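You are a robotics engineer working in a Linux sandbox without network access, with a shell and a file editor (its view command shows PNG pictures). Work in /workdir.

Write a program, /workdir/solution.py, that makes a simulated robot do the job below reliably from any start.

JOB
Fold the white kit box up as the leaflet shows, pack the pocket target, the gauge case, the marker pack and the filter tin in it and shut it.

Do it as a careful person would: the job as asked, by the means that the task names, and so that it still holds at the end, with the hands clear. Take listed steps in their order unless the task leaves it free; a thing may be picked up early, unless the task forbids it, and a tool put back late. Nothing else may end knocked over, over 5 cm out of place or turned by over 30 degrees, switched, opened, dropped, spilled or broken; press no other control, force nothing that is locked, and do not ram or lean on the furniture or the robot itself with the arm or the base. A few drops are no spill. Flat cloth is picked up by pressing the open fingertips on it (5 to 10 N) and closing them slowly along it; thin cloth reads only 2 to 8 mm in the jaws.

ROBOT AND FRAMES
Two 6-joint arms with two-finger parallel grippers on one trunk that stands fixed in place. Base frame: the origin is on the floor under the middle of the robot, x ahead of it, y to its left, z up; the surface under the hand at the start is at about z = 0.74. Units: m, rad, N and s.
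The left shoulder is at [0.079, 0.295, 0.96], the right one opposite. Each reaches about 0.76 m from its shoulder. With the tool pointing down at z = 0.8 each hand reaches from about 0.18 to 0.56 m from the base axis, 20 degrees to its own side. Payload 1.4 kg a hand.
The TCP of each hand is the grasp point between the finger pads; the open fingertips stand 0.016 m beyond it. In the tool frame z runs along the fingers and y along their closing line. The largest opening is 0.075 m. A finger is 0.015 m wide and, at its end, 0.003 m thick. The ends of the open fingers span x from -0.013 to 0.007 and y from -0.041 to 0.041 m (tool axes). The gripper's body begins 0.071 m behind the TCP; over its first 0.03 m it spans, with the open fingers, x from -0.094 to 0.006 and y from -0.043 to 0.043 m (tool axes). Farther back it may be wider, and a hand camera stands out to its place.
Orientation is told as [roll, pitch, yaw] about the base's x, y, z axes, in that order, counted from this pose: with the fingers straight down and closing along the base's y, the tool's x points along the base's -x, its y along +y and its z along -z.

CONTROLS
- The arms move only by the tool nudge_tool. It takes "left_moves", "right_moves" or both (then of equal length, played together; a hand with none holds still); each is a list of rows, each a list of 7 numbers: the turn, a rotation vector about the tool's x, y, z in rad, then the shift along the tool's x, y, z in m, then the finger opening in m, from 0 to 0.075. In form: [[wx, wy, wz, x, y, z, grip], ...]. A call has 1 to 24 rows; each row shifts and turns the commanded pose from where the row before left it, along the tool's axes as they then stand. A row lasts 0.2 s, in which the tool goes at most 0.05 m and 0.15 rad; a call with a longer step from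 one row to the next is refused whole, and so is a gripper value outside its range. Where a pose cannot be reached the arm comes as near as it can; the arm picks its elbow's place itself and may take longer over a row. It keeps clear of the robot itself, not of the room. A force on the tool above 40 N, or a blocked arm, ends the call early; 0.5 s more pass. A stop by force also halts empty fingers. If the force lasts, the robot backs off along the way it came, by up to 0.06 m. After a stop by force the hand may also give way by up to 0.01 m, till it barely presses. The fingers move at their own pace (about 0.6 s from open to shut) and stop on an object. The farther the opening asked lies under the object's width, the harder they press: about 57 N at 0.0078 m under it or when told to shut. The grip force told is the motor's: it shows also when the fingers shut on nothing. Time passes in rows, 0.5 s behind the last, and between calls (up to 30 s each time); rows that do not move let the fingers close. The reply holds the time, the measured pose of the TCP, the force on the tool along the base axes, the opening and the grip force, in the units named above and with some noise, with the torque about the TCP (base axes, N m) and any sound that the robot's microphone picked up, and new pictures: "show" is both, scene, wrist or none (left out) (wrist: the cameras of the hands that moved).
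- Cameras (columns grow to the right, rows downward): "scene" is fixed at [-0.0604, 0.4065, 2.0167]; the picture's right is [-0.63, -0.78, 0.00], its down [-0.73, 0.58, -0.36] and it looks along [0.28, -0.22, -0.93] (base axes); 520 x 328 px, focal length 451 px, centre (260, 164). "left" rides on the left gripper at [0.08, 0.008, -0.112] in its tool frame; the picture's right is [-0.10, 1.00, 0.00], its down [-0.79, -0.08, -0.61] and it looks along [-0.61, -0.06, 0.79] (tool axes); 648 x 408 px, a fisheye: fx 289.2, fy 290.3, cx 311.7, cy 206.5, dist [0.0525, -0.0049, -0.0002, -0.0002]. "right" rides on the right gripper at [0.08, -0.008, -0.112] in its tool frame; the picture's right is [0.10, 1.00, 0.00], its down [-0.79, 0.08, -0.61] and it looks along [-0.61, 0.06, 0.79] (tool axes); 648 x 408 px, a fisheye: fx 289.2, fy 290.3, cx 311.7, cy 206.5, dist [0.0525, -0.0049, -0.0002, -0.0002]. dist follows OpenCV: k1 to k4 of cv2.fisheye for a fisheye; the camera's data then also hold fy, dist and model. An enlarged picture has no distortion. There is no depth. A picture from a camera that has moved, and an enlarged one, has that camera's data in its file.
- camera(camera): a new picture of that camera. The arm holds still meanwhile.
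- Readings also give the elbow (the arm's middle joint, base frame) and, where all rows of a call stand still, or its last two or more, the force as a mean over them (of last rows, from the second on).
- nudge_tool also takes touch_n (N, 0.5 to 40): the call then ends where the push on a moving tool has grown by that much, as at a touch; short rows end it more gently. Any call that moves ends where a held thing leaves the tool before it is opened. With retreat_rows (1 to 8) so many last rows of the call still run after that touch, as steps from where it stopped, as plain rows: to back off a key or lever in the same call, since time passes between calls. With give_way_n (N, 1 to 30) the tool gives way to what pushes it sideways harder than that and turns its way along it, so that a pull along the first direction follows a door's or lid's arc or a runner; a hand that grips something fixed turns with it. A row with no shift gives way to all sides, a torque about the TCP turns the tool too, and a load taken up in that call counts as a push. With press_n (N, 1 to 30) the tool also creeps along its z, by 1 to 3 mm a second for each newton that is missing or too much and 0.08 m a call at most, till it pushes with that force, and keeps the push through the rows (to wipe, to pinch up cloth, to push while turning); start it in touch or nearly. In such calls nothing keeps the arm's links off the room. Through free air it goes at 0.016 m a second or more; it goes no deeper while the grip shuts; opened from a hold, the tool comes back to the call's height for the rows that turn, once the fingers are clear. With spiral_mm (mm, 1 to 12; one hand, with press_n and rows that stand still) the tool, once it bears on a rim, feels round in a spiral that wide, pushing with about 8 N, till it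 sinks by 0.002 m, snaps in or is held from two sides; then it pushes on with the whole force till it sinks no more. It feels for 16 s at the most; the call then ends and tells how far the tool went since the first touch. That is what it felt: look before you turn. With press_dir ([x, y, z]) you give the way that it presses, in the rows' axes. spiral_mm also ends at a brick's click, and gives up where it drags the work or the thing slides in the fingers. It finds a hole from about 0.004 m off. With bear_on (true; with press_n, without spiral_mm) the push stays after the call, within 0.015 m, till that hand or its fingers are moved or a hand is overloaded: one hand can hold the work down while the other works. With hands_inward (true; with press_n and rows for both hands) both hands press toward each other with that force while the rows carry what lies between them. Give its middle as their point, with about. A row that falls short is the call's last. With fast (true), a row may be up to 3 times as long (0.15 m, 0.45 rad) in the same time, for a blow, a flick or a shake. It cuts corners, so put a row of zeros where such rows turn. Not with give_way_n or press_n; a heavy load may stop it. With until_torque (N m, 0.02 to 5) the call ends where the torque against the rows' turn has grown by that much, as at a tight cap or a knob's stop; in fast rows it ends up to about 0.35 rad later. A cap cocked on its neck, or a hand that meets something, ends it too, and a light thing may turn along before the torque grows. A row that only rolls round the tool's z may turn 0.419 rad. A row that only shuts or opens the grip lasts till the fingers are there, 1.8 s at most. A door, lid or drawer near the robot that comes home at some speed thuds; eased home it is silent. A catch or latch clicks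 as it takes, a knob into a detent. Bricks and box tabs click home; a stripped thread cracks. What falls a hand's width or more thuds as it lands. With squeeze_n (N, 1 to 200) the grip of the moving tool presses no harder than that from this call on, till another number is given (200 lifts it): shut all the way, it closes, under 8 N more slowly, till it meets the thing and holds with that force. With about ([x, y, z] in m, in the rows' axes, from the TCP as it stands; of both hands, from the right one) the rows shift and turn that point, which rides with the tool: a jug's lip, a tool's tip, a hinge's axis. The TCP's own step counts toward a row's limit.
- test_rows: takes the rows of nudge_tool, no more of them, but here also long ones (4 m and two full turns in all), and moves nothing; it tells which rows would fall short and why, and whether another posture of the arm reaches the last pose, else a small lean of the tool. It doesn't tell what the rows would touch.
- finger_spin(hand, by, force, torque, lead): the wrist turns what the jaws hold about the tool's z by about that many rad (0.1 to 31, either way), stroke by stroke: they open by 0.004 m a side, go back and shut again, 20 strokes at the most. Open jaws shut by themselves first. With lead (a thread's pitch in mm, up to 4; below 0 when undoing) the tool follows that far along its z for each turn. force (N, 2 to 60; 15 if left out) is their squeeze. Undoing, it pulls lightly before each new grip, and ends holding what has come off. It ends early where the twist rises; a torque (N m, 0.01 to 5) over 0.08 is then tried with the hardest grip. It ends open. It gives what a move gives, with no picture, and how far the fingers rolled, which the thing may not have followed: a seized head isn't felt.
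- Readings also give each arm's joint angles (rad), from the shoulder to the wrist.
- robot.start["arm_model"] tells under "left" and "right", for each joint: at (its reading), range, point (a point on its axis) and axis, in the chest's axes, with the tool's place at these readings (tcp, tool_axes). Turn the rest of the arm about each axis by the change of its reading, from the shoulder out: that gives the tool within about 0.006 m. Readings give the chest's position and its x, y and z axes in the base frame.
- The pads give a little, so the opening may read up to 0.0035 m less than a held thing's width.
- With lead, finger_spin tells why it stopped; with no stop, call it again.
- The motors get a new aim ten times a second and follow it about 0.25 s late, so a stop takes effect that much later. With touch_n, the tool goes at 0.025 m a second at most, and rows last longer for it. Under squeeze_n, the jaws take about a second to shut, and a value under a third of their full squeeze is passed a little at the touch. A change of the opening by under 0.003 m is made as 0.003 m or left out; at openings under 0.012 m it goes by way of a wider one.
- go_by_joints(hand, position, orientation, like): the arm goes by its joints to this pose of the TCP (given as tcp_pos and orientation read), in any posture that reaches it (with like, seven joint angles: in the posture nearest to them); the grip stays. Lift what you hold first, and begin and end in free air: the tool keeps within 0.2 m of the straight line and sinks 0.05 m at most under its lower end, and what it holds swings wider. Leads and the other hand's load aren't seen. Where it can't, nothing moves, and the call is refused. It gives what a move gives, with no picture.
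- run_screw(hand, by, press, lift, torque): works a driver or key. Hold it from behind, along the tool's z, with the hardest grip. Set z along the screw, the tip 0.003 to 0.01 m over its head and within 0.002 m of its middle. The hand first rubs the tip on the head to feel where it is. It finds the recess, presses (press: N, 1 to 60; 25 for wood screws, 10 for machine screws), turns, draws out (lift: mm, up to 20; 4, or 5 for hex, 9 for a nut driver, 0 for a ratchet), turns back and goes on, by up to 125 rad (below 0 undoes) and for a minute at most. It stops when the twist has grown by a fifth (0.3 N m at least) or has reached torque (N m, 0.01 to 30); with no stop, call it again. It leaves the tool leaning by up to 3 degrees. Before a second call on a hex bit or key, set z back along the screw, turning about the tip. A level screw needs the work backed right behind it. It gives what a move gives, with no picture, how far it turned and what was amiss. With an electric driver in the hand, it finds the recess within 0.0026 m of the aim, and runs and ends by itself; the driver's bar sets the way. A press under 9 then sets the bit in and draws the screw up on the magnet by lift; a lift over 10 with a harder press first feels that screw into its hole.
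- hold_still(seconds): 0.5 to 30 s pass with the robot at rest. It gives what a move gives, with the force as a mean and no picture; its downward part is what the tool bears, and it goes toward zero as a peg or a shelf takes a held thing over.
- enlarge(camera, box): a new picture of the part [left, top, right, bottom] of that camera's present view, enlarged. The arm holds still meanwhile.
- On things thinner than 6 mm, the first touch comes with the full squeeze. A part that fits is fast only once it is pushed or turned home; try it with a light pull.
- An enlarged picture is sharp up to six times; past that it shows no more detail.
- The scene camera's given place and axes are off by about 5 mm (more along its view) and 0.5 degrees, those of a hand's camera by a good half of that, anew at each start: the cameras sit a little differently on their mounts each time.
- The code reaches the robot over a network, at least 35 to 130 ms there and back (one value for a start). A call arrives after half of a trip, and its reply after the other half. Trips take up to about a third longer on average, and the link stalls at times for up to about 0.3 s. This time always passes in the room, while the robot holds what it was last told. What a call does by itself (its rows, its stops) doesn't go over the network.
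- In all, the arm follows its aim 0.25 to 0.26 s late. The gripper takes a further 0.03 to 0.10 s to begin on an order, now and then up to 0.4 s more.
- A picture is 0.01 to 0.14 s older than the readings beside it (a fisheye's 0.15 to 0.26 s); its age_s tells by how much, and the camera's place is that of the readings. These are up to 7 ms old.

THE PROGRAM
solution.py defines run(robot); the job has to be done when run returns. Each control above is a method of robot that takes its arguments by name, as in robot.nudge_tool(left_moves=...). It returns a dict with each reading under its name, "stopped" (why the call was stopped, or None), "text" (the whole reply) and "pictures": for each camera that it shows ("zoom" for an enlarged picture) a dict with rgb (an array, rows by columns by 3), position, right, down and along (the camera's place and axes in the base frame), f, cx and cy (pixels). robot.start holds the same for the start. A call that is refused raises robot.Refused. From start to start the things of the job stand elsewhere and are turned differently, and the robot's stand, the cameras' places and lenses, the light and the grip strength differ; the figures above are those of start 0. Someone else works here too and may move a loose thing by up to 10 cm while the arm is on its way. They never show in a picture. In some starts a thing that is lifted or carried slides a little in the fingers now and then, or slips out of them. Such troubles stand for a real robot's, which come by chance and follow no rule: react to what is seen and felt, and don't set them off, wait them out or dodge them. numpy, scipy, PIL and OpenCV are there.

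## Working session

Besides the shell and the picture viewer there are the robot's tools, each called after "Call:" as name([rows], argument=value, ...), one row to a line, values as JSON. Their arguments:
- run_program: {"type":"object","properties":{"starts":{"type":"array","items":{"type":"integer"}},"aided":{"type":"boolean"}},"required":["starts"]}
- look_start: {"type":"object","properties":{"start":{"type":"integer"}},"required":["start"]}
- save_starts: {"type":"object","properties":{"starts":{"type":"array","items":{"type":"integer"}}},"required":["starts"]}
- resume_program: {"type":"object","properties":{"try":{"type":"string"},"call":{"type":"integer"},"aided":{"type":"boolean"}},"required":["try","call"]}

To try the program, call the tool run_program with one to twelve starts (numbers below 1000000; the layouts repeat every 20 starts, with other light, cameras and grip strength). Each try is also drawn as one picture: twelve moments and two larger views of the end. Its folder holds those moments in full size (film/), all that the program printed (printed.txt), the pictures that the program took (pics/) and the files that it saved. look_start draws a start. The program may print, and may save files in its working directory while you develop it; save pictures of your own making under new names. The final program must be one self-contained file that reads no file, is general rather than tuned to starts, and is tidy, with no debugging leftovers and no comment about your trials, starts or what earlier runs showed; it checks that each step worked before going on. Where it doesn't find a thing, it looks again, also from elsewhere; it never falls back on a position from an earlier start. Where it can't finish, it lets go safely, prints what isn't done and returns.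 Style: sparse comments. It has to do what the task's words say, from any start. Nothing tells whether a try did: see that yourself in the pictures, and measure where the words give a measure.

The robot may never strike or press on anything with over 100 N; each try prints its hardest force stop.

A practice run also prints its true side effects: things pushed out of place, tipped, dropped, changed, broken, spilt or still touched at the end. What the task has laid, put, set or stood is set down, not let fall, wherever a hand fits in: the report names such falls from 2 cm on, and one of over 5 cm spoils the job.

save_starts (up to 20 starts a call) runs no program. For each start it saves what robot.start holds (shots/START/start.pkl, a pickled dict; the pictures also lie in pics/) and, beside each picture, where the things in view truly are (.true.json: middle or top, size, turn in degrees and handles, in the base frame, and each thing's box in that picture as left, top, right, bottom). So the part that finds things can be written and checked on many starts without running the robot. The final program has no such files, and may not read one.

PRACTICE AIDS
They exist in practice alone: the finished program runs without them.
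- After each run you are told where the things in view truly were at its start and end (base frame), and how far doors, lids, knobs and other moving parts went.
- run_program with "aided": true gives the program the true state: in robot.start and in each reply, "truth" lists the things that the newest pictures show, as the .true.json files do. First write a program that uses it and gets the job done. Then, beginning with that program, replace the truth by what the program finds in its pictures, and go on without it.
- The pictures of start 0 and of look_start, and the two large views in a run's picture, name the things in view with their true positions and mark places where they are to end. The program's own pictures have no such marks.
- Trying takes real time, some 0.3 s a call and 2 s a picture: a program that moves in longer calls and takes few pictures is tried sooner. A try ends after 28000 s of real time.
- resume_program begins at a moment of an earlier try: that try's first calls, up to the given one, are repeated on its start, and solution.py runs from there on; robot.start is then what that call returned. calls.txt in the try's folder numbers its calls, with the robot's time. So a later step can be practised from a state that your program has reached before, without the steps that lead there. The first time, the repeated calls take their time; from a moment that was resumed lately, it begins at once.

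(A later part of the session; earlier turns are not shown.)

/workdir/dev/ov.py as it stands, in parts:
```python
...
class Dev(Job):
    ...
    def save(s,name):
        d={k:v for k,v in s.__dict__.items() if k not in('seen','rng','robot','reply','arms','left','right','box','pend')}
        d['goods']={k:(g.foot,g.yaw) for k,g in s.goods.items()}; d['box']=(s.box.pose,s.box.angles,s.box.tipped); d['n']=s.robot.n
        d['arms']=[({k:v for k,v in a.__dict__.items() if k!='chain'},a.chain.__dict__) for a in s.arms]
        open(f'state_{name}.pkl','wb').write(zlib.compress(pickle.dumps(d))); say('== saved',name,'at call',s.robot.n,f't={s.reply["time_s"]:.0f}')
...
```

View /workdir/runs/136_start334/film.png

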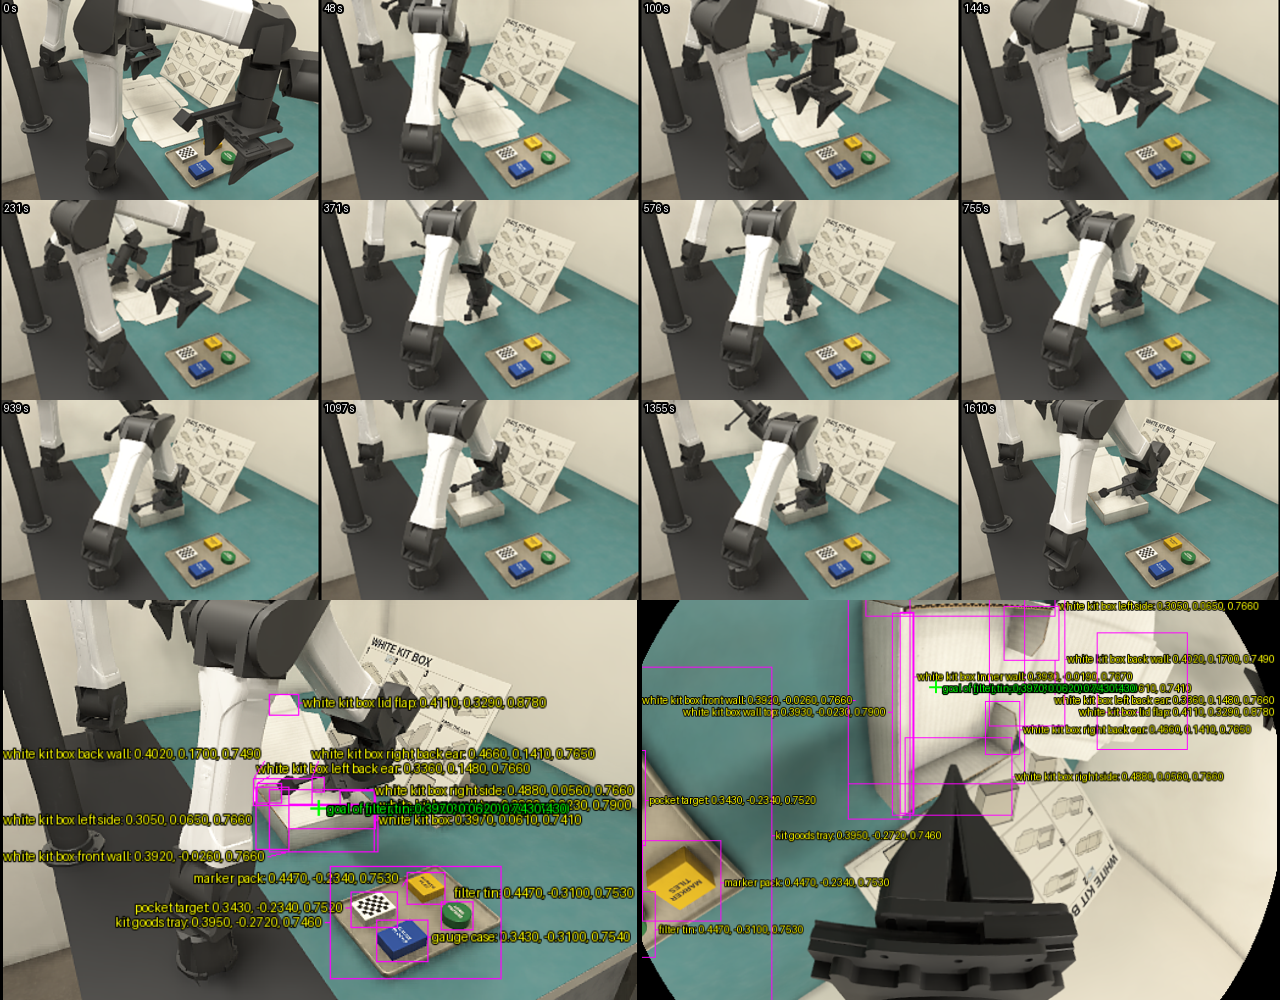

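```bash
cd /workdir; sed -n 1158,1262p solution.py; sed -n 1420,1498p solution.py; sed -n 1565,1648p solution.py;  sed -n 1700,1802p solution.py; sed -n 1868,1886p solution.py
```

```text
        self.line(arm, [pose(22, 30, 0.014)] * 3 + [pose(22, 0, 0.014), pose(10, 0, 0.03), pose(0, 0, 0.04),
                                                    pose(0, 0, 0.04, 80)], grip=0.014, loose=True)

    def on_flap(self, back, flap, lean=32, grip=0.0, effort=0.0, above=0.0):
        """The left fingers round the flap, with the lid and the back wall raised as one."""
        box = self.box.lying(False).bent(back=back, flap=flap)
        p, R = box.on('flap', 0, 321.7 + above)
        force = box.on('lid', 0, 0)[1] @ [0, 4, 1] * effort
        return p, about(R[:, 2], lean) @ tool(-R[:, 1], box.way(-1, 0)), grip, force

    def grasp_flap(self, back):
        """Pinch the flap where it is clear of the table; gives its angle in the fingers."""
        arm, flap = self.left, min(80, self.box['flap'])
        held = max(flap, 45 - back) + 5
        p, R = self.on_flap(back, flap)[0], self.on_flap(back, held - 5)[1]
        self.swing(arm, p - R[:, 2] * 0.055, R, grip=0.035)
        self.line(arm, [(p, R, 0.035), self.on_flap(back, held, grip=0.012)], rest=1)
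        self.line(arm, [self.on_flap(back, held)], grip=0, rest=3)
        return held

    def leave_flap(self):
        p, R = self.left.aim()
        self.line(self.left, [(p, R, 0.05)], grip=0.05, rest=1)
        self.line(self.left, [(p - R[:, 2] * 0.04, R)])

    def lift_lid(self, first, flap, lean, last=98):
        """Swing lid and back wall up about the back crease by the pinched flap, which comes straight on the way."""
        def pose(f, effort):
            return self.on_flap(first + f * (last - first), flap * (1 - f), max(lean, 20 * f * f), 0, effort)

        self.line(self.left, [pose(f, 1) for f in np.linspace(0, 1, 13)], rest=1)
        self.wait(12)
        self.line(self.left, [self.on_flap(deg, 5, max(lean, 20)) for deg in np.linspace(last, 53, 4)[1:]], rest=1)
        self.leave_flap()
        self.box = self.box.bent(back=45, flap=10)

    def tip_over(self):
        """Press the raised lid down to the table; the base rises and stays up."""
        arm, box = self.left, self.box

        def pose(deg, above=0.0, down=0.0):
            p, _ = box.bent(back=deg, lid=0).on('lid', 0, 250, 3)
            return p + UP * above, tool(-UP, box.way(-1, 0)), 0, -UP * down

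        self.swing(arm, *pose(box['back'], 0.07)[:2], grip=0)
        self.line(arm, [pose(deg) for deg in np.linspace(box['back'], 0, 6)] + [pose(0, 0, 2)], step=0.012, rest=2)
        self.line(arm, [pose(0), pose(0, 0.08)])
        self.box = box.lying(True)

    def tip_back(self):
        """Raise the lid by its flap till the base lies on the table again."""
        back, flap = self.box['back'], self.grasp_flap(0)
        self.line(self.left, [self.on_flap(deg, flap) for deg in np.linspace(0, back + 4, 7)], step=0.012, rest=2)
        self.leave_flap()
        self.box = self.box.lying(False)


# ---------------------------------------------------------------- the job

LEFT, NEAR = np.array([0.0, 1, 0]), np.array([-1.0, 0, 0])
FLAP_EDGE = 0, 335.8


class Job(Folder):

    def __init__(self, robot):
        super().__init__(robot)
        self.goods, self.taken_from, self.set_down, self.awkward, self.work = {}, None, None, [], None
        self.looked, self.seen, self.too_flat, self.seatings, self.tippings = None, [], 12, 0, 0

    def repeat(self, what, times, step, *arguments):
        """Call a step, which looks and acts, until it finds its work done."""
        self.setbacks = 0
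        for k in range(1, times + 1):
            try:
                if step(*arguments):
                    return
            except Fault as fault:
                self.setbacks += 1
                self.recover(fault)
            if k % 9 == 0:  # no headway here, so work elsewhere
                self.setbacks += 1
                self.work = self.spot(self.work[0] + (0.02 if self.work[0] < 0.405 else -0.02), *self.work[1:])
        raise Unfinished(what)

    def recover(self, fault):
        """Set down what is carried, let go and lift the hands; work farther out if the arm was cramped."""
        if 'right hand out of reach' in str(fault):
            self.awkward.append(self.right.aim()[1])
        elif "robot's body" in str(fault) and self.work is not None:
            self.work = self.spot(self.work[0] + 0.02, *self.work[1:])
        if self.taken_from and self.right.opening > 0.03:
            with suppress(Fault):
                p, R = self.taken_from
                above = [(np.r_[at[:2], TABLE + 0.08], axes) for at, axes in (self.right.aim(), (p, R))]
                self.line(self.right, above + [(p, R)], rest=1)
        self.taken_from = None
        for _ in range(4):
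            with suppress(Fault):
                self.release(self.left)
                if self.right.tip()[0][2] < TABLE + 0.1:
                    self.park(self.left)
                    self.release(self.right)
                return

    def crowding(self, box):
        """By how much the card comes too near to other things, or its base to the table's edge."""
        return max(0, 0.015 - self.room_at(box.rim()[0][::4]).min()) + max(0, self.table_edge + 0.1 - box.pose[0])

    def spot(self, x, y, yaw):
        """The free place for the box nearest to this pose."""
        def cost(pose):
            return 2 * abs(pose[0] - x) + pose[1] + 20 * self.crowding(self.box.moved(pose))
        poses = product(np.arange(0.38, 0.435, 0.01), y + np.arange(0, 0.075, 0.01), [yaw])
        return np.array(min(poses, key=cost))

    # -- sides and ears

    def grip_on(self, name):
        """Where on a side's edge the hand works best, its camera's side, and how far it can lever there."""
        best, s, flat = (None, None, 0), 1 if name == 'sideR' else -1, self.box.bent(**{name: 0})
        for Y in (-10, -55, 35):
            for side in (self.box.way(0, -1), self.box.way(0, 1)):
                edge = (s * 139, Y)
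                pose, first, last = self.lever_poses(flat, name, edge, side)
                ready = all(map(self.left.reaches, (pose(first, 0.006, 26, 6), pose(first, 0.006, 12, 1),
                                                    pose(first, above=0.07))))
                on_table = self.box.at(s * 80, Y)[0] > self.table_edge + 0.01
                if ready and on_table and min(last, 39) > best[2]:
                    best = edge, side, min(last, 39)
        return best

    def bring_near(self):
        """Push a far blank toward the robot by its far edge."""
        arm, box = self.left, self.look(self.left, 0, 0)
        if max(self.grip_on(name)[2] for name in ('sideL', 'sideR')) >= 33:
            return True
        R = tool(box.way(-sin(30), 0, -cos(30)), box.way(1, 0))
        p, way = box.at(-150, 60, 2), box.way(1, 0)
        self.swing(arm, p + (UP + way * 0.6) * 0.07, R, grip=OPEN)
        self.line(arm, [(p + UP * 0.004, R), (p, R, OPEN, -UP * 3)], step=0.015, rest=1)
        far = np.clip(box.pose[0] - 0.43, 0.03, 0.12)
        self.line(arm, [(p + way * far, R, OPEN, way * 2 - UP * 3)], step=0.008, rest=1)
        self.line(arm, [(p + way * (far - 0.005) + UP * 0.005, R)])
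        self.box = box.moved(box.pose + way * (far - 0.008))
        self.rise(arm)

    def placed(self, distance, degrees):
        off = self.box.pose - self.work
        return norm(off[:2]) < distance and abs(wrap(off[2])) < degrees

    def astray(self):
        """Whether the box has wandered too far; after a setback a little is too far."""
        return not (self.placed(0.015, 5) if self.setbacks else self.placed(0.04, 10))

    def place(self, wall):
        self.look(self.left, 0, 0, wall)
        return self.placed(0.015, 5) or self.fetch(wall)

    def fetch(self, wall='sideR'):
        """Carry the box to its working place by a standing side."""
        arm, box = self.left, self.look(self.left, 0, 0, wall)
        if self.right.push.any():
            self.park(self.right)
        c = box.crease(wall, (139 if wall == 'sideR' else -139, 45))
        p, R = c.point + c.way(box[wall]) * 0.0265, tool(-c.up, box.way(0, 1))
        if not (arm.reaches((p, R)) and arm.reaches((p + UP * 0.06, R))):
            R = tool(-c.up, box.way(0, -1))
        path = [(*pose, 0.005) for pose in (box.pose, *self.turn_path(), self.work)]
        self.swing(arm, p + UP * 0.06, R, grip=0.04)
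        self.line(arm, [(p, R)], rest=1)
        self.set_grip(arm, 0, rest=3, squeeze_n=200)
        self.carry(path + [(*self.work, 0)])
        self.let_go(arm)

    def pinch(self, name, edge, side, last=90):
        """Take a panel in the fingers, or first lever it up where it lies too flat for that."""
        if self.box[name] < self.too_flat:
            self.too_flat = 12
            return self.lever(name, edge, side)
        r = self.take(name, edge, side, last)
        self.too_flat = 12 if r else 22
        return r

    # -- the lid

    def turn_path(self):
        """Poses that turn the box about its middle, with the lid passing the robot's side."""
        if abs(wrap(self.box.pose[2] - self.work[2])) < 45:
            return []
        yaws = np.linspace(self.box.pose[2] % 360, 0, 9)

        def poses(x, y):
            return [(x + 0.118 * sin(yaw) - 0.04 * sin(yaw), y - 0.118 * cos(yaw), yaw) for yaw in yaws]

        def cost(centre):
            crowding = max(self.crowding(self.box.moved(pose)) for pose in poses(*centre))
            return 2 * abs(centre[0] - 0.375) + centre[1] + 20 * crowding

        return poses(*min(product(np.arange(0.345, 0.43, 0.015), np.arange(0.36, 0.5, 0.03)), key=cost))

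    def turn_round(self):
        self.work = self.spot(0.39, 0.07, 0)
        self.repeat('the box is not turned round', 4, self.place, 'sideR')

    def raise_back(self):
        """Lift the lid by its flap while the right hand keeps the base down."""
        back = self.box['back']
        if back or self.box['flap'] >= self.too_flat:
            self.park(self.left)
            self.hold_base(0)
        if back:
            self.lift_lid(back, self.grasp_flap(back), 32)
        elif self.pinch('flap', FLAP_EDGE, self.box.way(-1, 0), 65):
            self.lift_lid(0, 65, 0)

    def back(self):
        box = self.look(self.left, 0, 140, 'back lid', 'flap')
        if box['back'] > 33:
            return True
        if box['back'] < 8:
            self.box = box.bent(back=0, lid=0)
        if self.astray():
            self.fetch()
        else:
            self.raise_back()

    def back_wall(self):
        self.repeat('the back wall is not up', 16, self.back)
        self.repeat('the right hand is not clear', 3, self.park, self.right)

    def tuck(self, name, edge, side, least):
        """Crease a wing or the flap till it rests beyond an angle, with the box tipped onto its lid."""
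        box = self.look(self.left, 0, 240, 'back', name)
        if box[name] > least:
            return True
        if self.astray():
            self.fetch()
        elif not box.tipped:
            self.tippings += 1
            if self.tippings % 2:
                self.tip_over()
            else:  # it has not stayed over, so the back crease is set again
                self.raise_back()
                self.park(self.left)
                self.park(self.right)
        elif box[name] > 70:
            self.crush(name, edge, NEAR, 162)
        elif r := self.pinch(name, edge, side):
            if name == 'flap':
                self.overfold(name, edge, side, r, 128)
            else:
                self.flatten(name, edge, side, r, 10)

    def on_base(self):
        if self.look(self.left, 0, 240, 'back', 'flap').tipped:
            return self.tip_back()
        return self.placed(0.015, 5) or self.fetch()

    def lid_creases(self):
        for name, edge, side in (('wingR', (126.4, 240), -1), ('wingL', (-126.4, 230), 1)):
            self.repeat('a wing does not stand', 26, self.tuck, name, edge, self.box.way(0, side), 89.5)
        self.repeat('the flap does not stand', 24, self.tuck, 'flap', FLAP_EDGE, self.box.way(-1, 0), 55)
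        self.repeat('the box is not back on its base', 8, self.on_base)
        self.repeat('the left hand is not clear', 3, self.park, self.left)

    # -- packing

        return width, min(self.gap(points[:6], good.name), self.wall_gap(points, 105)) + 0.004

    def free_place(self, name, turn):
        """The good laid in the box, as near to its own place as the others allow."""
        def laid(shift):
            return Good(name, self.box.at(*GOODS[name][1] + shift, 3), self.box.pose[2] - turn)

        def cost(shift):
            good = laid(shift)
            tight = max(0, 0.006 - self.gap(good.outline, name)) + max(0, 0.012 - self.finger_room(good, turn)[1]) / 6
            return norm(shift) * MM + 30 * tight + (not self.packed(good))

        shifts = np.mgrid[-96:97:8, -64:65:8].reshape(2, -1).T
        return laid(np.zeros(2) if cost(np.zeros(2)) == 0 else min(shifts, key=cost))

    def plan_pick(self, good, begun=None):
        """Fingertip poses at the good and at its place, the good's width and the opening to come with."""
        def merit(turn):
            width, room = self.finger_room(good, turn)
            liking = 0.002 * self.box.R[:, 1] if begun is None else 0.02 * begun[:, 1]
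            return min(room, 0.012) - width / 4 + liking @ about(UP, good.yaw + turn)[:, 1]

        for turn in sorted(range(0, 360, 30 if good.name == 'filter tin' else 90), key=merit, reverse=True):
            (width, room), place = self.finger_room(good, turn), self.free_place(good.name, turn)
            for spare, lean in product((0.03, 0.004), (0, 5, 10, 15, 20, 25, 30, 35, -5, -10)):
                Q = about(UP, turn) @ about(LEFT, -lean) @ DOWN
                poses = [(at.foot + UP * 0.0055, at.R @ Q) for at in (good, place)]
                if any(norm(rotvec(R @ failed.T)) < 0.2 for _, R in poses for failed in self.awkward):
                    continue
                if all(self.right.reaches((p + UP * up + self.right.outward(p) * out, R))
                       for p, R in poses for up in (0, 0.08) for out in (spare, -spare / 2)):
                    return *poses, width, min(OPEN, width + 2 * np.clip(room - 0.006, 0.003, 0.008))
        self.awkward = []
        raise Fault(f'the {good.name} is too far off')

    def reach_for(self, good):
        """Come down over a good by steps; gives the plan if the good is still there at the last look."""
        arm, plan = self.right, self.plan_pick(good)
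        for height in (0.065, 0.028):
            (p, R), _, _, grip = plan
            if height > 0.05:
                self.swing(arm, p + UP * 0.08, R, grip=grip)
            self.line(arm, [(p + UP * height, R, grip)], rest=1, show='wrist', squeeze_n=200)
            before, good = good, self.spy([self.view(arm)], good.name, [good.name])
            if not good and self.setbacks and height < 0.05:
                break
            if not good or norm(good.foot - before.foot) > 0.012:
                return None
            plan = self.plan_pick(good, R)
        return plan if norm(rotvec(plan[0][1] @ R.T)) < 0.3 else None

    def way_in(self, p, R, q, Q, half):
        """Waypoints that stay low, but pass the front wall with enough to spare for a slide in the fingers."""
        (X0, Y0, _), (X, Y, _) = self.box.local(p), self.box.local(q)
        way = [(-125 - half, 46), (-104 - half, 80), (half - 70, 80), (min(Y, half - 58), 46), (Y, 46)]
        way = way[4 if abs(X0) < 91 and abs(Y0) < 83 else 0 if Y0 < way[0][0] else 2:]
        return [(self.box.at(X0, Y0, way[0][1]), R)] + [(self.box.at(X, Y, Z), Q) for Y, Z in way]

    def put(self, name):
        arm = self.right
        self.look(arm, -15, -45)
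        if not self.placed(0.05, 15):
            self.fetch()
            return False
        good = self.spy(self.seen, name) or self.seek(name)
        if not good and self.setbacks > 3:
            raise Unfinished(f'the {name} is not to be seen')
        if not good:
            self.topple(GOODS[name][1][0])
            raise Fault(f'the {name} was not lying flat')
        if self.packed(good) and (self.set_down == name or self.setbacks > 4):  # what fell in is set down anew
            return True
        if not (plan := self.reach_for(good)):
            return self.rise(arm)
        (p, R), (q, Q), width, grip = plan
        self.line(arm, [(p + UP * 0.022, R, grip), (p, R)], step=0.008, rest=1)
        if arm.tip()[0][2] > p[2] + 0.009:
            raise Fault(f'the fingers do not get down to the {name}')
        self.set_grip(arm, 0, rest=5, squeeze_n=25)
        if arm.opening > width + 0.001:  # the tray's rim is pinched with it, so take it above the rim
            p, q = (at + UP * 0.006 * (1 + norm(R[:2, 2])) for at in (p, q))
            self.set_grip(arm, arm.opening + 0.008, loose=True)
            self.line(arm, [(p, R)], step=0.004, rest=2)
            self.set_grip(arm, 0, rest=5)
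        if not width - 0.006 < arm.opening < width + 0.001:
            self.awkward.append(R)
            raise Fault(f'the {name} is not in the fingers')
        self.taken_from = p, R
        self.line(arm, self.way_in(p, R, q, Q, width / 2 / MM), step=0.025)
        self.line(arm, [(q + UP * 0.012, Q), (q, Q)], step=0.015, rest=2)
        if norm(arm.tip()[0] - q) > 0.016:
            raise Fault(f'the {name} has come down on something')
        self.taken_from, self.set_down, self.goods[name] = None, name, Good(name, q - UP * 0.0055, 0)
        self.set_grip(arm, arm.opening + 0.012, loose=True)
        self.line(arm, [(q + UP * 0.075, Q)], squeeze_n=200)

    def pack(self):
        for name in GOODS:
            self.awkward = []
            self.repeat(f'the {name} is not in the box', 12, self.put, name)

    # -- shutting

        self.rise(self.left)
        self.park(self.left)

    def shut(self):
        self.repeat('the lid is not shut', 8, self.lid)
        for arm in self.arms:
            self.repeat(f'the {arm.name} hand is not clear', 3, self.park, arm)

    STEPS = (survey, sides, ears, front_wall, turn_round, back_wall, lid_creases, pack, shut)


def run(robot):
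    job = Job(robot)
    try:
        for step in job.STEPS:
            step(job)
    except (Fault, Unfinished) as trouble:
        job.recover(trouble)
        print('Not done:', trouble)
```

```bash
cd /workdir; diff src_v2/e_job.py src/e_job.py | head -230; python3 - <<'E'
import glob,os
from PIL import Image,ImageDraw
S=Image.new('RGB',(324*6,204*6))
for r,(s,cam) in enumerate(((334,'*'),(335,'*'))):
    d=f'runs/136_start{s}'
    p=sorted(glob.glob(d+'/pics/*.png'),key=lambda f:int(os.path.basename(f).split('_')[0]))
    p=[f for f in p if int(os.path.basename(f).split('_')[0])>300]
    step=max(1,len(p)//18)
    for i,f in enumerate(p[::step][:18]):
        im=Image.open(f).convert('RGB').resize((324,204)); ImageDraw.Draw(im).text((3,3),f'{s} '+os.path.basename(f),fill='red')
        S.paste(im,((i%6)*324,(r*3+i//6)*204))
S.save('/tmp/two.png')
E
```

```text
3a4
> FLAP_EDGE = 0, 335.8
11c12
<         self.looked, self.seen, self.too_flat, self.seatings = None, [], 12, 0
---
>         self.looked, self.seen, self.too_flat, self.seatings, self.tippings = None, [], 12, 0, 0
53a55,60
>     def straight_up(self, arm, Z):
>         p, R = arm.aim()
>         Z = most(lambda Z: arm.reaches((np.r_[p[:2], TABLE + Z * MM], R)), 0, Z)
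>         if p[2] < TABLE + (Z - 20) * MM:
>             self.line(arm, [(np.r_[p[:2], TABLE + Z * MM], R)], step=0.03, loose=True)
> 
92c99,101
<         height = max(height, self.box.rim()[0][:, 2].max() - TABLE + 0.05)
---
>         height = max(height, self.box.rim()[0][:, 2].max() - TABLE + 0.05, 0.22 * self.box.tipped)
>         if self.box.tipped:  # it may have rocked back and brought its lid up round the fingers
>             self.straight_up(arm, 200)
102c111,116
<         fit = measure(views, self.box, groups, reach, turn)
---
>         boxes = [self.box.lying(False), self.box.lying(True)] if 'back' in groups else [self.box]
>         fits = [measure(views, box, groups, reach, turn) for box in boxes]
>         if reach > 0.1:  # the base alone looks alike from every side, so a wide search also goes by the whole card
>             fits += [measure(views, locate(views, box, [], reach, turn), groups, 0.02, 3)
>                      for box in boxes + [self.box.lying(False).bent(back=0)]]
>         fit = max(fits, key=lambda fit: fit.share)
252c266
<         p, R = c.point + c.way(box[wall]) * 0.0265, tool(-UP, box.way(0, 1))
---
>         p, R = c.point + c.way(box[wall]) * 0.0265, tool(-c.up, box.way(0, 1))
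254c268
<             R = tool(-UP, box.way(0, -1))
---
>             R = tool(-c.up, box.way(0, -1))
262c276
<     def pinch(self, name, edge, side):
---
>     def pinch(self, name, edge, side, last=90):
267c281
<         r = self.take(name, edge, side)
---
>         r = self.take(name, edge, side, last)
357a372,397
>     def raise_back(self):
>         """Lift the lid by its flap while the right hand keeps the base down."""
>         back = self.box['back']
>         if back or self.box['flap'] >= self.too_flat:
>             self.park(self.left)
>             self.hold_base(0)
>         if back:
>             self.lift_lid(back, self.grasp_flap(back), 32)
>         elif self.pinch('flap', FLAP_EDGE, self.box.way(-1, 0), 65):
>             self.lift_lid(0, 65, 0)
> 
>     def back(self):
>         box = self.look(self.left, 0, 140, 'back lid', 'flap')
>         if box['back'] > 33:
>             return True
>         if box['back'] < 8:
>             self.box = box.bent(back=0, lid=0)
>         if self.astray():
>             self.fetch()
>         else:
>             self.raise_back()
> 
>     def back_wall(self):
>         self.repeat('the back wall is not up', 16, self.back)
>         self.repeat('the right hand is not clear', 3, self.park, self.right)
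> 
359,361c399,401
<         """Crease a wing or the flap of the lid till it rests beyond an angle."""
<         angle = self.look(self.left, 0, 240, name)[name]
<         if angle > least:
---
>         """Crease a wing or the flap till it rests beyond an angle, with the box tipped onto its lid."""
>         box = self.look(self.left, 0, 240, 'back', name)
>         if box[name] > least:
365c405,413
<         elif angle > 70:
---
>         elif not box.tipped:
>             self.tippings += 1
>             if self.tippings % 2:
>                 self.tip_over()
>             else:  # it has not stayed over, so the back crease is set again
>                 self.raise_back()
>                 self.park(self.left)
>                 self.park(self.right)
>         elif box[name] > 70:
372a421,425
>     def on_base(self):
>         if self.look(self.left, 0, 240, 'back', 'flap').tipped:
>             return self.tip_back()
>         return self.placed(0.015, 5) or self.fetch()
> 
375,390c428,431
<             self.repeat('a wing does not stand', 24, self.tuck, name, edge, self.box.way(0, side), 89.5)
<         self.repeat('the flap does not stand', 24, self.tuck, 'flap', (0, 335.8), self.box.way(-1, 0), 55)
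< 
<     def back(self):
<         if self.look(self.left, 0, 110, 'back lid', 'flap')['back'] < 10 and not self.placed(0.015, 5):
<             self.fetch()
<             return False
<         self.park(self.left)
<         self.hold_base(0)
<         self.lift_lid()
<         self.park(self.left)
<         self.rise(self.right)
<         return self.look(self.right, 0, 0, 'back lid')['back'] > 28
< 
<     def back_wall(self):
<         self.repeat('the back wall is not up', 6, self.back)
---
>             self.repeat('a wing does not stand', 26, self.tuck, name, edge, self.box.way(0, side), 89.5)
>         self.repeat('the flap does not stand', 24, self.tuck, 'flap', FLAP_EDGE, self.box.way(-1, 0), 55)
>         self.repeat('the box is not back on its base', 8, self.on_base)
>         self.repeat('the left hand is not clear', 3, self.park, self.left)
621c662
<     STEPS = (survey, sides, ears, front_wall, turn_round, lid_creases, back_wall, pack, shut)
---
>     STEPS = (survey, sides, ears, front_wall, turn_round, back_wall, lid_creases, pack, shut)
```

View /tmp/two.png

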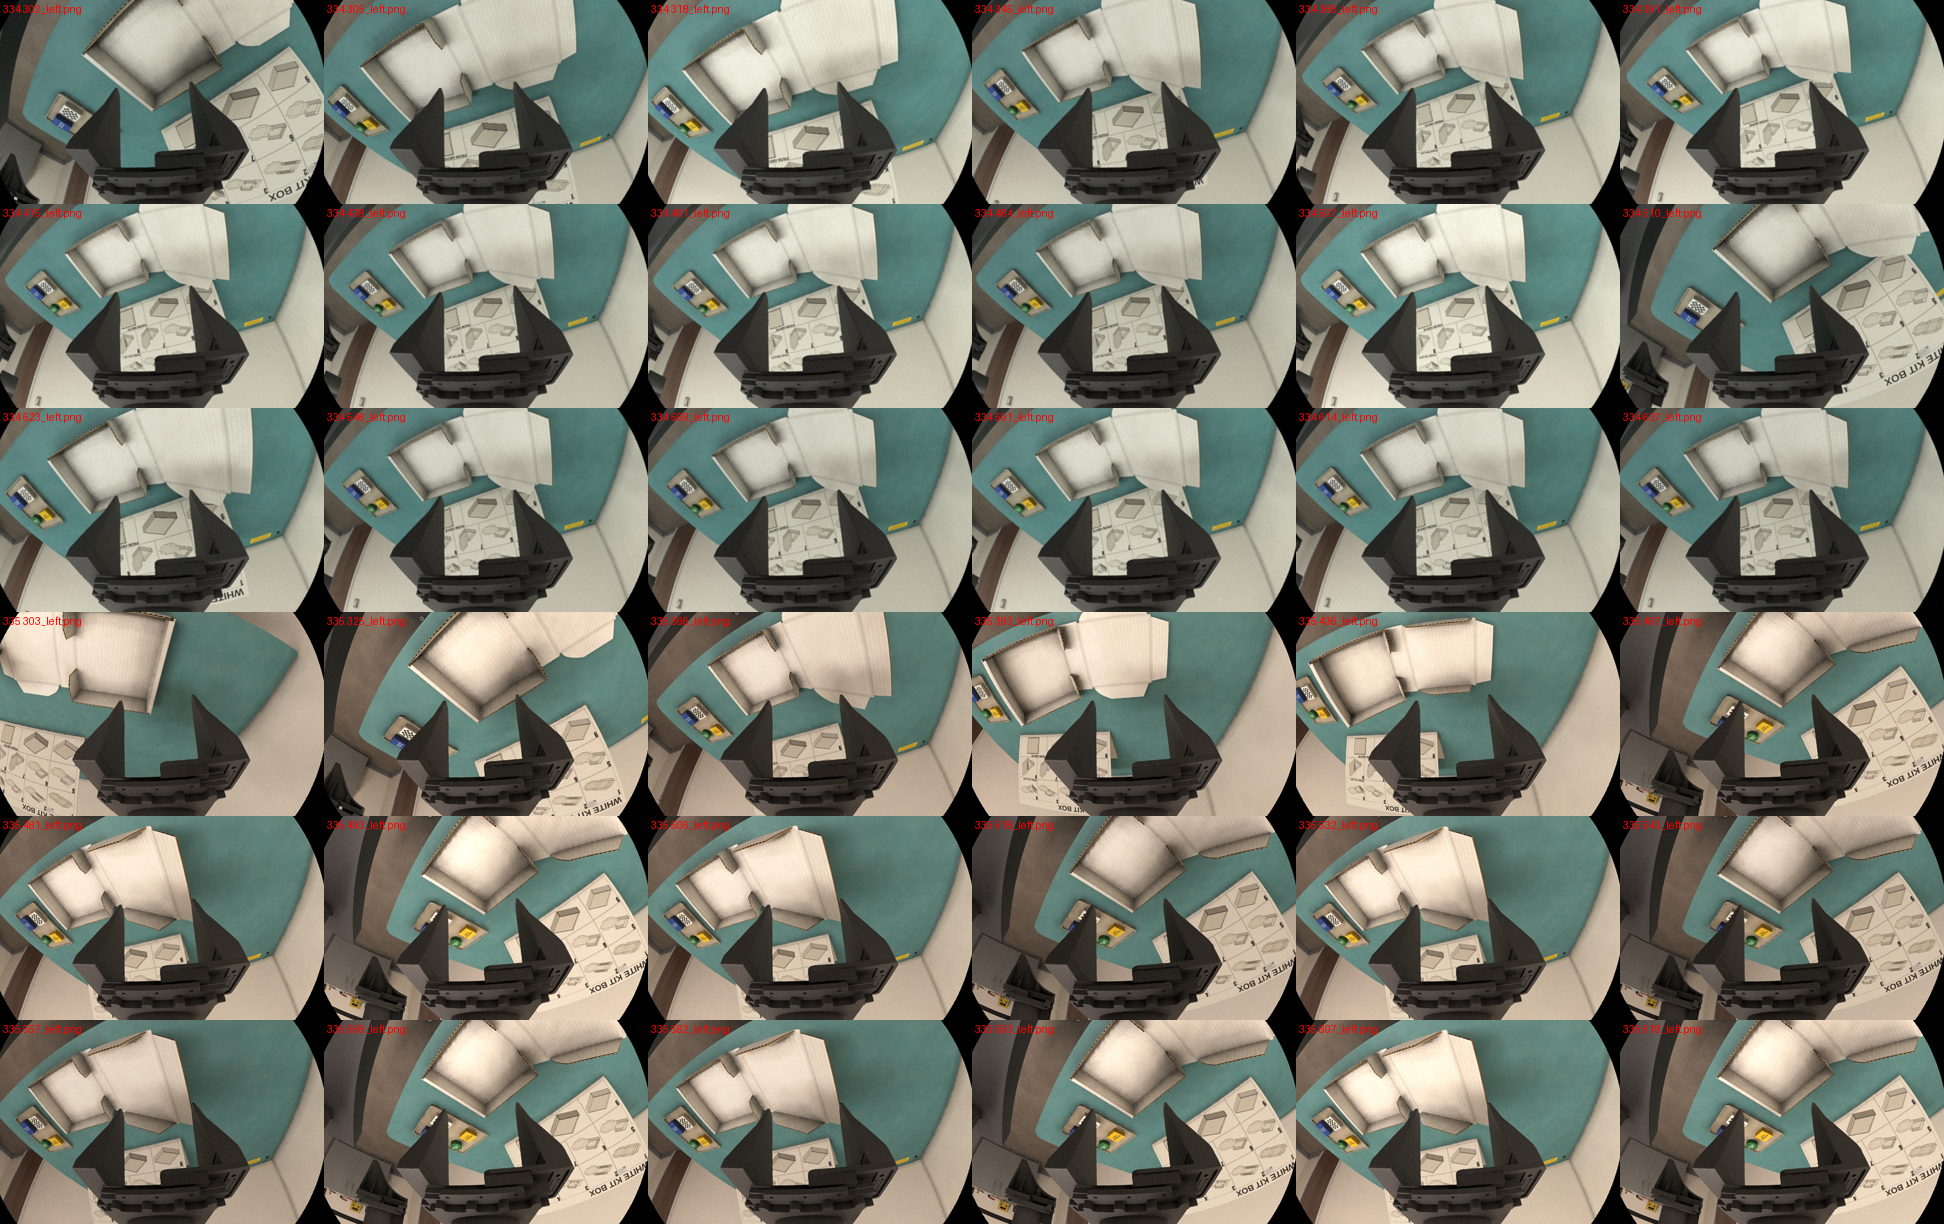

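```bash
cd /workdir; ls runs/136_start334; for s in 332 334 335; do echo == $s; tail -62 runs/136_start$s/calls.txt | awk '{printf "%s:%s:%s ", $1,$2,substr($4,1,5)}'; echo; done; sed -n 1263,1345p solution.py; sed -n '/def swing(/,/def lever_poses/p' solution.py | head -150
```

```text
calls.txt
film
film.png
pics
printed.txt
solution.py
== 332
533:1323.7:go_by 534:1326.2:nudge 535:1327.2:nudge 536:1328.8:nudge 537:1330.8:nudge 538:1333.2:nudge 539:1338.6:nudge 540:1340.1:nudge 541:1341.7:nudge 542:1343.0:nudge 543:1344.4:nudge 544:1346.7:nudge 545:1349.5:nudge 546:1354.3:nudge 547:1359.2:nudge 548:1361.5:nudge 549:1364.7:nudge 550:1367.4:nudge 551:1372.2:nudge 552:1376.5:nudge 553:1379.0:nudge 554:1382.1:nudge 555:1384.9:nudge 556:1389.7:nudge 557:1394.2:nudge 558:1396.4:nudge 559:1399.5:nudge 560:1402.3:nudge 561:1407.1:nudge 562:1411.3:nudge 563:1416.3:nudge 564:1419.1:nudge 565:1424.0:nudge 566:1428.6:nudge 567:1433.8:nudge 568:1436.6:nudge 569:1441.4:nudge 570:1446.0:nudge 571:1451.4:nudge 572:1454.2:nudge 573:1459.0:nudge 574:1463.1:nudge 575:1467.9:nudge 576:1470.7:nudge 577:1475.4:nudge 578:1479.7:nudge 579:1484.3:nudge 580:1487.1:nudge 581:1491.9:nudge 582:1496.0:nudge 583:1501.1:nudge 584:1503.9:nudge 585:1508.7:nudge 586:1512.9:nudge 587:1517.6:nudge 588:1520.4:nudge 589:1525.2:nudge 590:1529.5:nudge 591:1534.9:nudge 592:1537.7:nudge 593:1542.5:nudge 594:1546.7:nudge 
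== 334
534:1442.7:go_by 535:1445.5:nudge 536:1447.9:nudge 537:1448.7:go_by 538:1451.2:nudge 539:1452.8:nudge 540:1454.4:nudge 541:1459.9:nudge 542:1460.9:nudge 543:1473.5:hold_ 544:1476.6:nudge 545:1477.8:nudge 546:1478.8:nudge 547:1479.7:nudge 548:1481.5:nudge 549:1482.3:go_by 550:1484.6:nudge 551:1486.8:nudge 552:1489.7:nudge 553:1494.5:nudge 554:1500.0:go_by 555:1504.4:nudge 556:1505.2:go_by 557:1507.8:nudge 558:1510.2:nudge 559:1511.1:go_by 560:1513.5:nudge 561:1515.1:nudge 562:1516.8:nudge 563:1522.2:nudge 564:1523.2:nudge 565:1535.9:hold_ 566:1538.9:nudge 567:1540.1:nudge 568:1541.1:nudge 569:1542.1:nudge 570:1543.9:nudge 571:1544.7:go_by 572:1547.0:nudge 573:1549.2:nudge 574:1552.0:nudge 575:1556.9:nudge 576:1561.6:go_by 577:1565.8:nudge 578:1566.7:go_by 579:1569.3:nudge 580:1571.7:nudge 581:1572.5:go_by 582:1575.0:nudge 583:1577.1:nudge 584:1578.7:nudge 585:1584.2:nudge 586:1585.2:nudge 587:1597.8:hold_ 588:1600.8:nudge 589:1602.1:nudge 590:1603.1:nudge 591:1604.3:nudge 592:1605.2:go_by 593:1607.2:nudge 594:1608.0:nudge 595:1609.9:nudge 
== 335
523:1384.3:nudge 524:1388.0:nudge 525:1390.8:nudge 526:1395.6:nudge 527:1397.0:go_by 528:1398.1:nudge 529:1401.7:nudge 530:1404.5:nudge 531:1409.2:nudge 532:1413.0:nudge 533:1415.7:nudge 534:1420.5:nudge 535:1421.9:go_by 536:1423.1:nudge 537:1426.7:nudge 538:1429.5:nudge 539:1434.3:nudge 540:1438.0:nudge 541:1440.8:nudge 542:1445.6:nudge 543:1447.0:go_by 544:1448.2:nudge 545:1451.7:nudge 546:1454.5:nudge 547:1459.3:nudge 548:1463.2:nudge 549:1466.0:nudge 550:1470.8:nudge 551:1472.3:go_by 552:1473.5:nudge 553:1477.0:nudge 554:1479.8:nudge 555:1484.6:nudge 556:1488.3:nudge 557:1491.0:nudge 558:1495.8:nudge 559:1497.2:go_by 560:1498.6:nudge 561:1502.1:nudge 562:1504.9:nudge 563:1509.7:nudge 564:1513.9:nudge 565:1516.7:nudge 566:1521.5:nudge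 567:1523.3:go_by 568:1524.5:nudge 569:1528.0:nudge 570:1530.8:nudge 571:1535.6:nudge 572:1539.9:nudge 573:1542.7:nudge 574:1547.5:nudge 575:1549.2:go_by 576:1550.3:nudge 577:1553.9:nudge 578:1556.7:nudge 579:1561.5:nudge 580:1566.4:nudge 581:1569.1:nudge 582:1573.9:nudge 583:1575.5:go_by 584:1576.7:nudge 
    def release(self, arm):
        height = arm.tip()[0][2] - TABLE
        if arm.opening > max(arm.grip, 0.001) and arm.squeeze > 5 or height < 0.1 and not arm.push.any():
            self.set_grip(arm, min(OPEN, arm.opening + 0.02), loose=True, squeeze_n=200)
        self.rise(arm, max(0.11, height + 0.03 * (height < 0.25)))

    def straight_up(self, arm, Z):
        p, R = arm.aim()
        Z = most(lambda Z: arm.reaches((np.r_[p[:2], TABLE + Z * MM], R)), 0, Z)
        if p[2] < TABLE + (Z - 20) * MM:
            self.line(arm, [(np.r_[p[:2], TABLE + Z * MM], R)], step=0.03, loose=True)

    def parking(self, arm):
        p = np.array([0.28, -0.25, 0.93] if arm is self.right else [0.3, 0.52, 1.0])
        return p, arm.upright(p)

    def park(self, arm):
        if arm.tip()[0][2] < TABLE + 0.09 or arm.push.any():
            self.rise(arm)
        self.swing(arm, *self.parking(arm))
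        return True

    def make_room(self, arm, p):
        other = self.right if arm is self.left else self.left
        if norm((other.tip()[0] - p)[:2]) < 0.24:
            self.park(other)

    def hold_flap(self):
        """Keep the card down with the right hand at the lid's end."""
        if not self.right.push.any():
            p = self.box.at(0, 316, 3)
            self.make_room(self.right, p)
            self.press(self.right, p, self.right.upright(p, 25), 9)

    def hold_base(self, X):
        """Keep the box down with the right hand, leaning away from the lid and the other arm."""
        self.press(self.right, self.box.at(X, -3), self.leaning(-42, 10), 10)

    # -- looking

    def view(self, arm, tip=None, R=None, grip=OPEN):
        if tip is not None:
            self.swing(arm, tip, R, grip=grip, rest=1, show='wrist')
        state = arm.state()
        view = View(self.reply['pictures'][arm.name], *arm.camera(state, arm.errors))
        view.arm, view.state = arm, state
        return view

    def views(self, arm, X, Y, height):
        """Three views of a point of the box, with the hand turned three ways."""
        height = max(height, self.box.rim()[0][:, 2].max() - TABLE + 0.05, 0.22 * self.box.tipped)
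        if self.box.tipped:  # it may have rocked back and brought its lid up round the fingers
            self.straight_up(arm, 200)
        views, target = [], self.box.at(X, Y)
        self.make_room(arm, target)
        for spin in (0, 75, -75):
            tools = (arm.facing(target, lean, spin) for lean in range(5, 51, 5))
            if pose := next(filter(arm.reaches, ((target + R[:, 2] * height / R[2, 2], R) for R in tools)), None):
                views.append(self.view(arm, *pose))
        return views or [self.view(arm, *self.parking(arm))]

    def estimate(self, views, groups, reach, turn, share):
        boxes = [self.box.lying(False), self.box.lying(True)] if 'back' in groups else [self.box]
        fits = [measure(views, box, groups, reach, turn) for box in boxes]
        if reach > 0.1:  # the base alone looks alike from every side, so a wide search also goes by the whole card
            fits += [measure(views, locate(views, box, [], reach, turn), groups, 0.02, 3)
                     for box in boxes + [self.box.lying(False).bent(back=0)]]
        fit = max(fits, key=lambda fit: fit.share)
        return fit.box if fit.share > share else None

    def look(self, arm, X, Y, *groups):
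        """Measure the box and these creases, from higher up and more widely where it is not found."""
        if self.looked == (self.reply['time_s'], arm.name, X, Y):
            return self.box
        for aim, height, *search in (((X, Y), 0.15, 0.06, 12, 0.6), ((0, Y / 2), 0.2, 0.2, 45, 0.5),
                                     ((0, 0), 0.26, 0.5, 180, 0.35)):
            self.seen = self.views(arm, *aim, height)
            if box := self.estimate(self.seen, groups, *search):
                self.box, self.looked = box, (self.reply['time_s'], arm.name, X, Y)
                return box
        raise Unfinished('the box is not to be seen')

    def learn(self, view, shots, spans):
    def swing(self, arm, tip, R, grip=None, rest=0, **options):
        """Go by the joints through free air. Rows only add up, so work starts from an absolute command."""
        if arm.adrift or 'show' not in options:
            p, Q = arm.command
            self.call('go_by_joints', hand=arm.name, position=p.tolist(),
                      orientation=Rotation.from_matrix(Q @ DOWN).as_euler('xyz').tolist())
            arm.adrift = False
        q0, (q1, miss) = arm.goal, arm.posture(tip, R)
        if miss > 0.002:
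            raise Fault(f'the {arm.name} hand cannot reach {np.round(tip, 3)}')
        path = [arm.chain.forward(q0 + f * (q1 - q0)) for f in np.linspace(0, 1, 9)]
        n = 1 + int(8 * max(max(norm(a[0] - b[0]) / 0.04, norm(rotvec(a[1] @ b[1].T)) / 0.135)
                            for a, b in zip(path, path[1:])))
        rows = [(q0 + f * (q1 - q0), arm.grip if grip is None else grip, NO_PUSH) for f in np.arange(1, n + 1) / n]
        self.play({arm: rows + rows[-1:] * rest}, **options)

    def set_grip(self, arm, grip, rest=2, **options):
        self.line(arm, [(*arm.aim(), grip, arm.push)], grip=grip, rest=rest, **options)

    def rise(self, arm, height=0.11):
        """Ease off and draw back along the fingers."""
        p, R = arm.tip()[0], arm.aim()[1]
        if arm.push.any():
            self.line(arm, [(p, R, arm.grip, UP * min(0, arm.push[2]) / 2)], loose=True)
        top = p + UP * 0.012 - R[:, 2] / max(0.5, -R[2, 2]) * max(0, TABLE + height - p[2])
        ways = [(top - d * arm.outward(p), R) for d in (0, 0.03, -0.03, 0.06, 0.1)]
        self.line(arm, [(p + UP * 0.012, R), next(filter(arm.reaches, ways), ways[0])], step=0.03, loose=True)

    def press(self, arm, p, R, force):
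        """Stand the shut fingertips on a point and keep pressing."""
        self.swing(arm, p + UP * 0.09, R, grip=0)
        p = p + UP * 0.006 * norm(R[:2, 2])
        self.line(arm, [(p + UP * 0.004, R), (p, R, 0, -UP * 3), (p, R, 0, -UP * force)], step=0.015)

    def wait(self, seconds):
        self.call('hold_still', seconds=seconds)


# ---------------------------------------------------------------- single folds

class Folder(Motion):
    """The left hand's ways of bending a crease. Card springs back by nearly half, so they overbend."""

    def __init__(self, robot):
        super().__init__(robot)
        self.box, self.room, self.setbacks = Box([0.4, 0.2, 180]), None, 0

    def room_at(self, points):
        """How far the mat is free round these points; below zero, how far they lie over something."""
        return map_coordinates(self.room, (points[:, :2] - GROUND[0, 0, :2]).T / CELL, order=1, mode='nearest')

    def fits(self, pose):
        """Whether the hand reaches a pose with its body and wrist motor clear of the wall and the leaning leaflet."""
        p, R = pose[:2]
        body = p + np.array(list(product((-0.094, 0.006), (-0.043, 0.043), [-0.085]))) @ R.T
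        wrist = p + R @ [-0.044, 0, -0.18]
        points = np.vstack([body, wrist + tool(R[:, 2], self.left.outward(wrist))[:, 0] * 0.08])
        room = np.array([self.room_at(points - np.outer(points[:, 2] - TABLE, (0.57, slant, 0))) for slant in (0, 0.2)])
        return room[:, :4].min() > 0.01 and room[:, 4].min() > 0.055 and self.left.reaches(pose)

    def lever_poses(self, box, name, edge, side):
```

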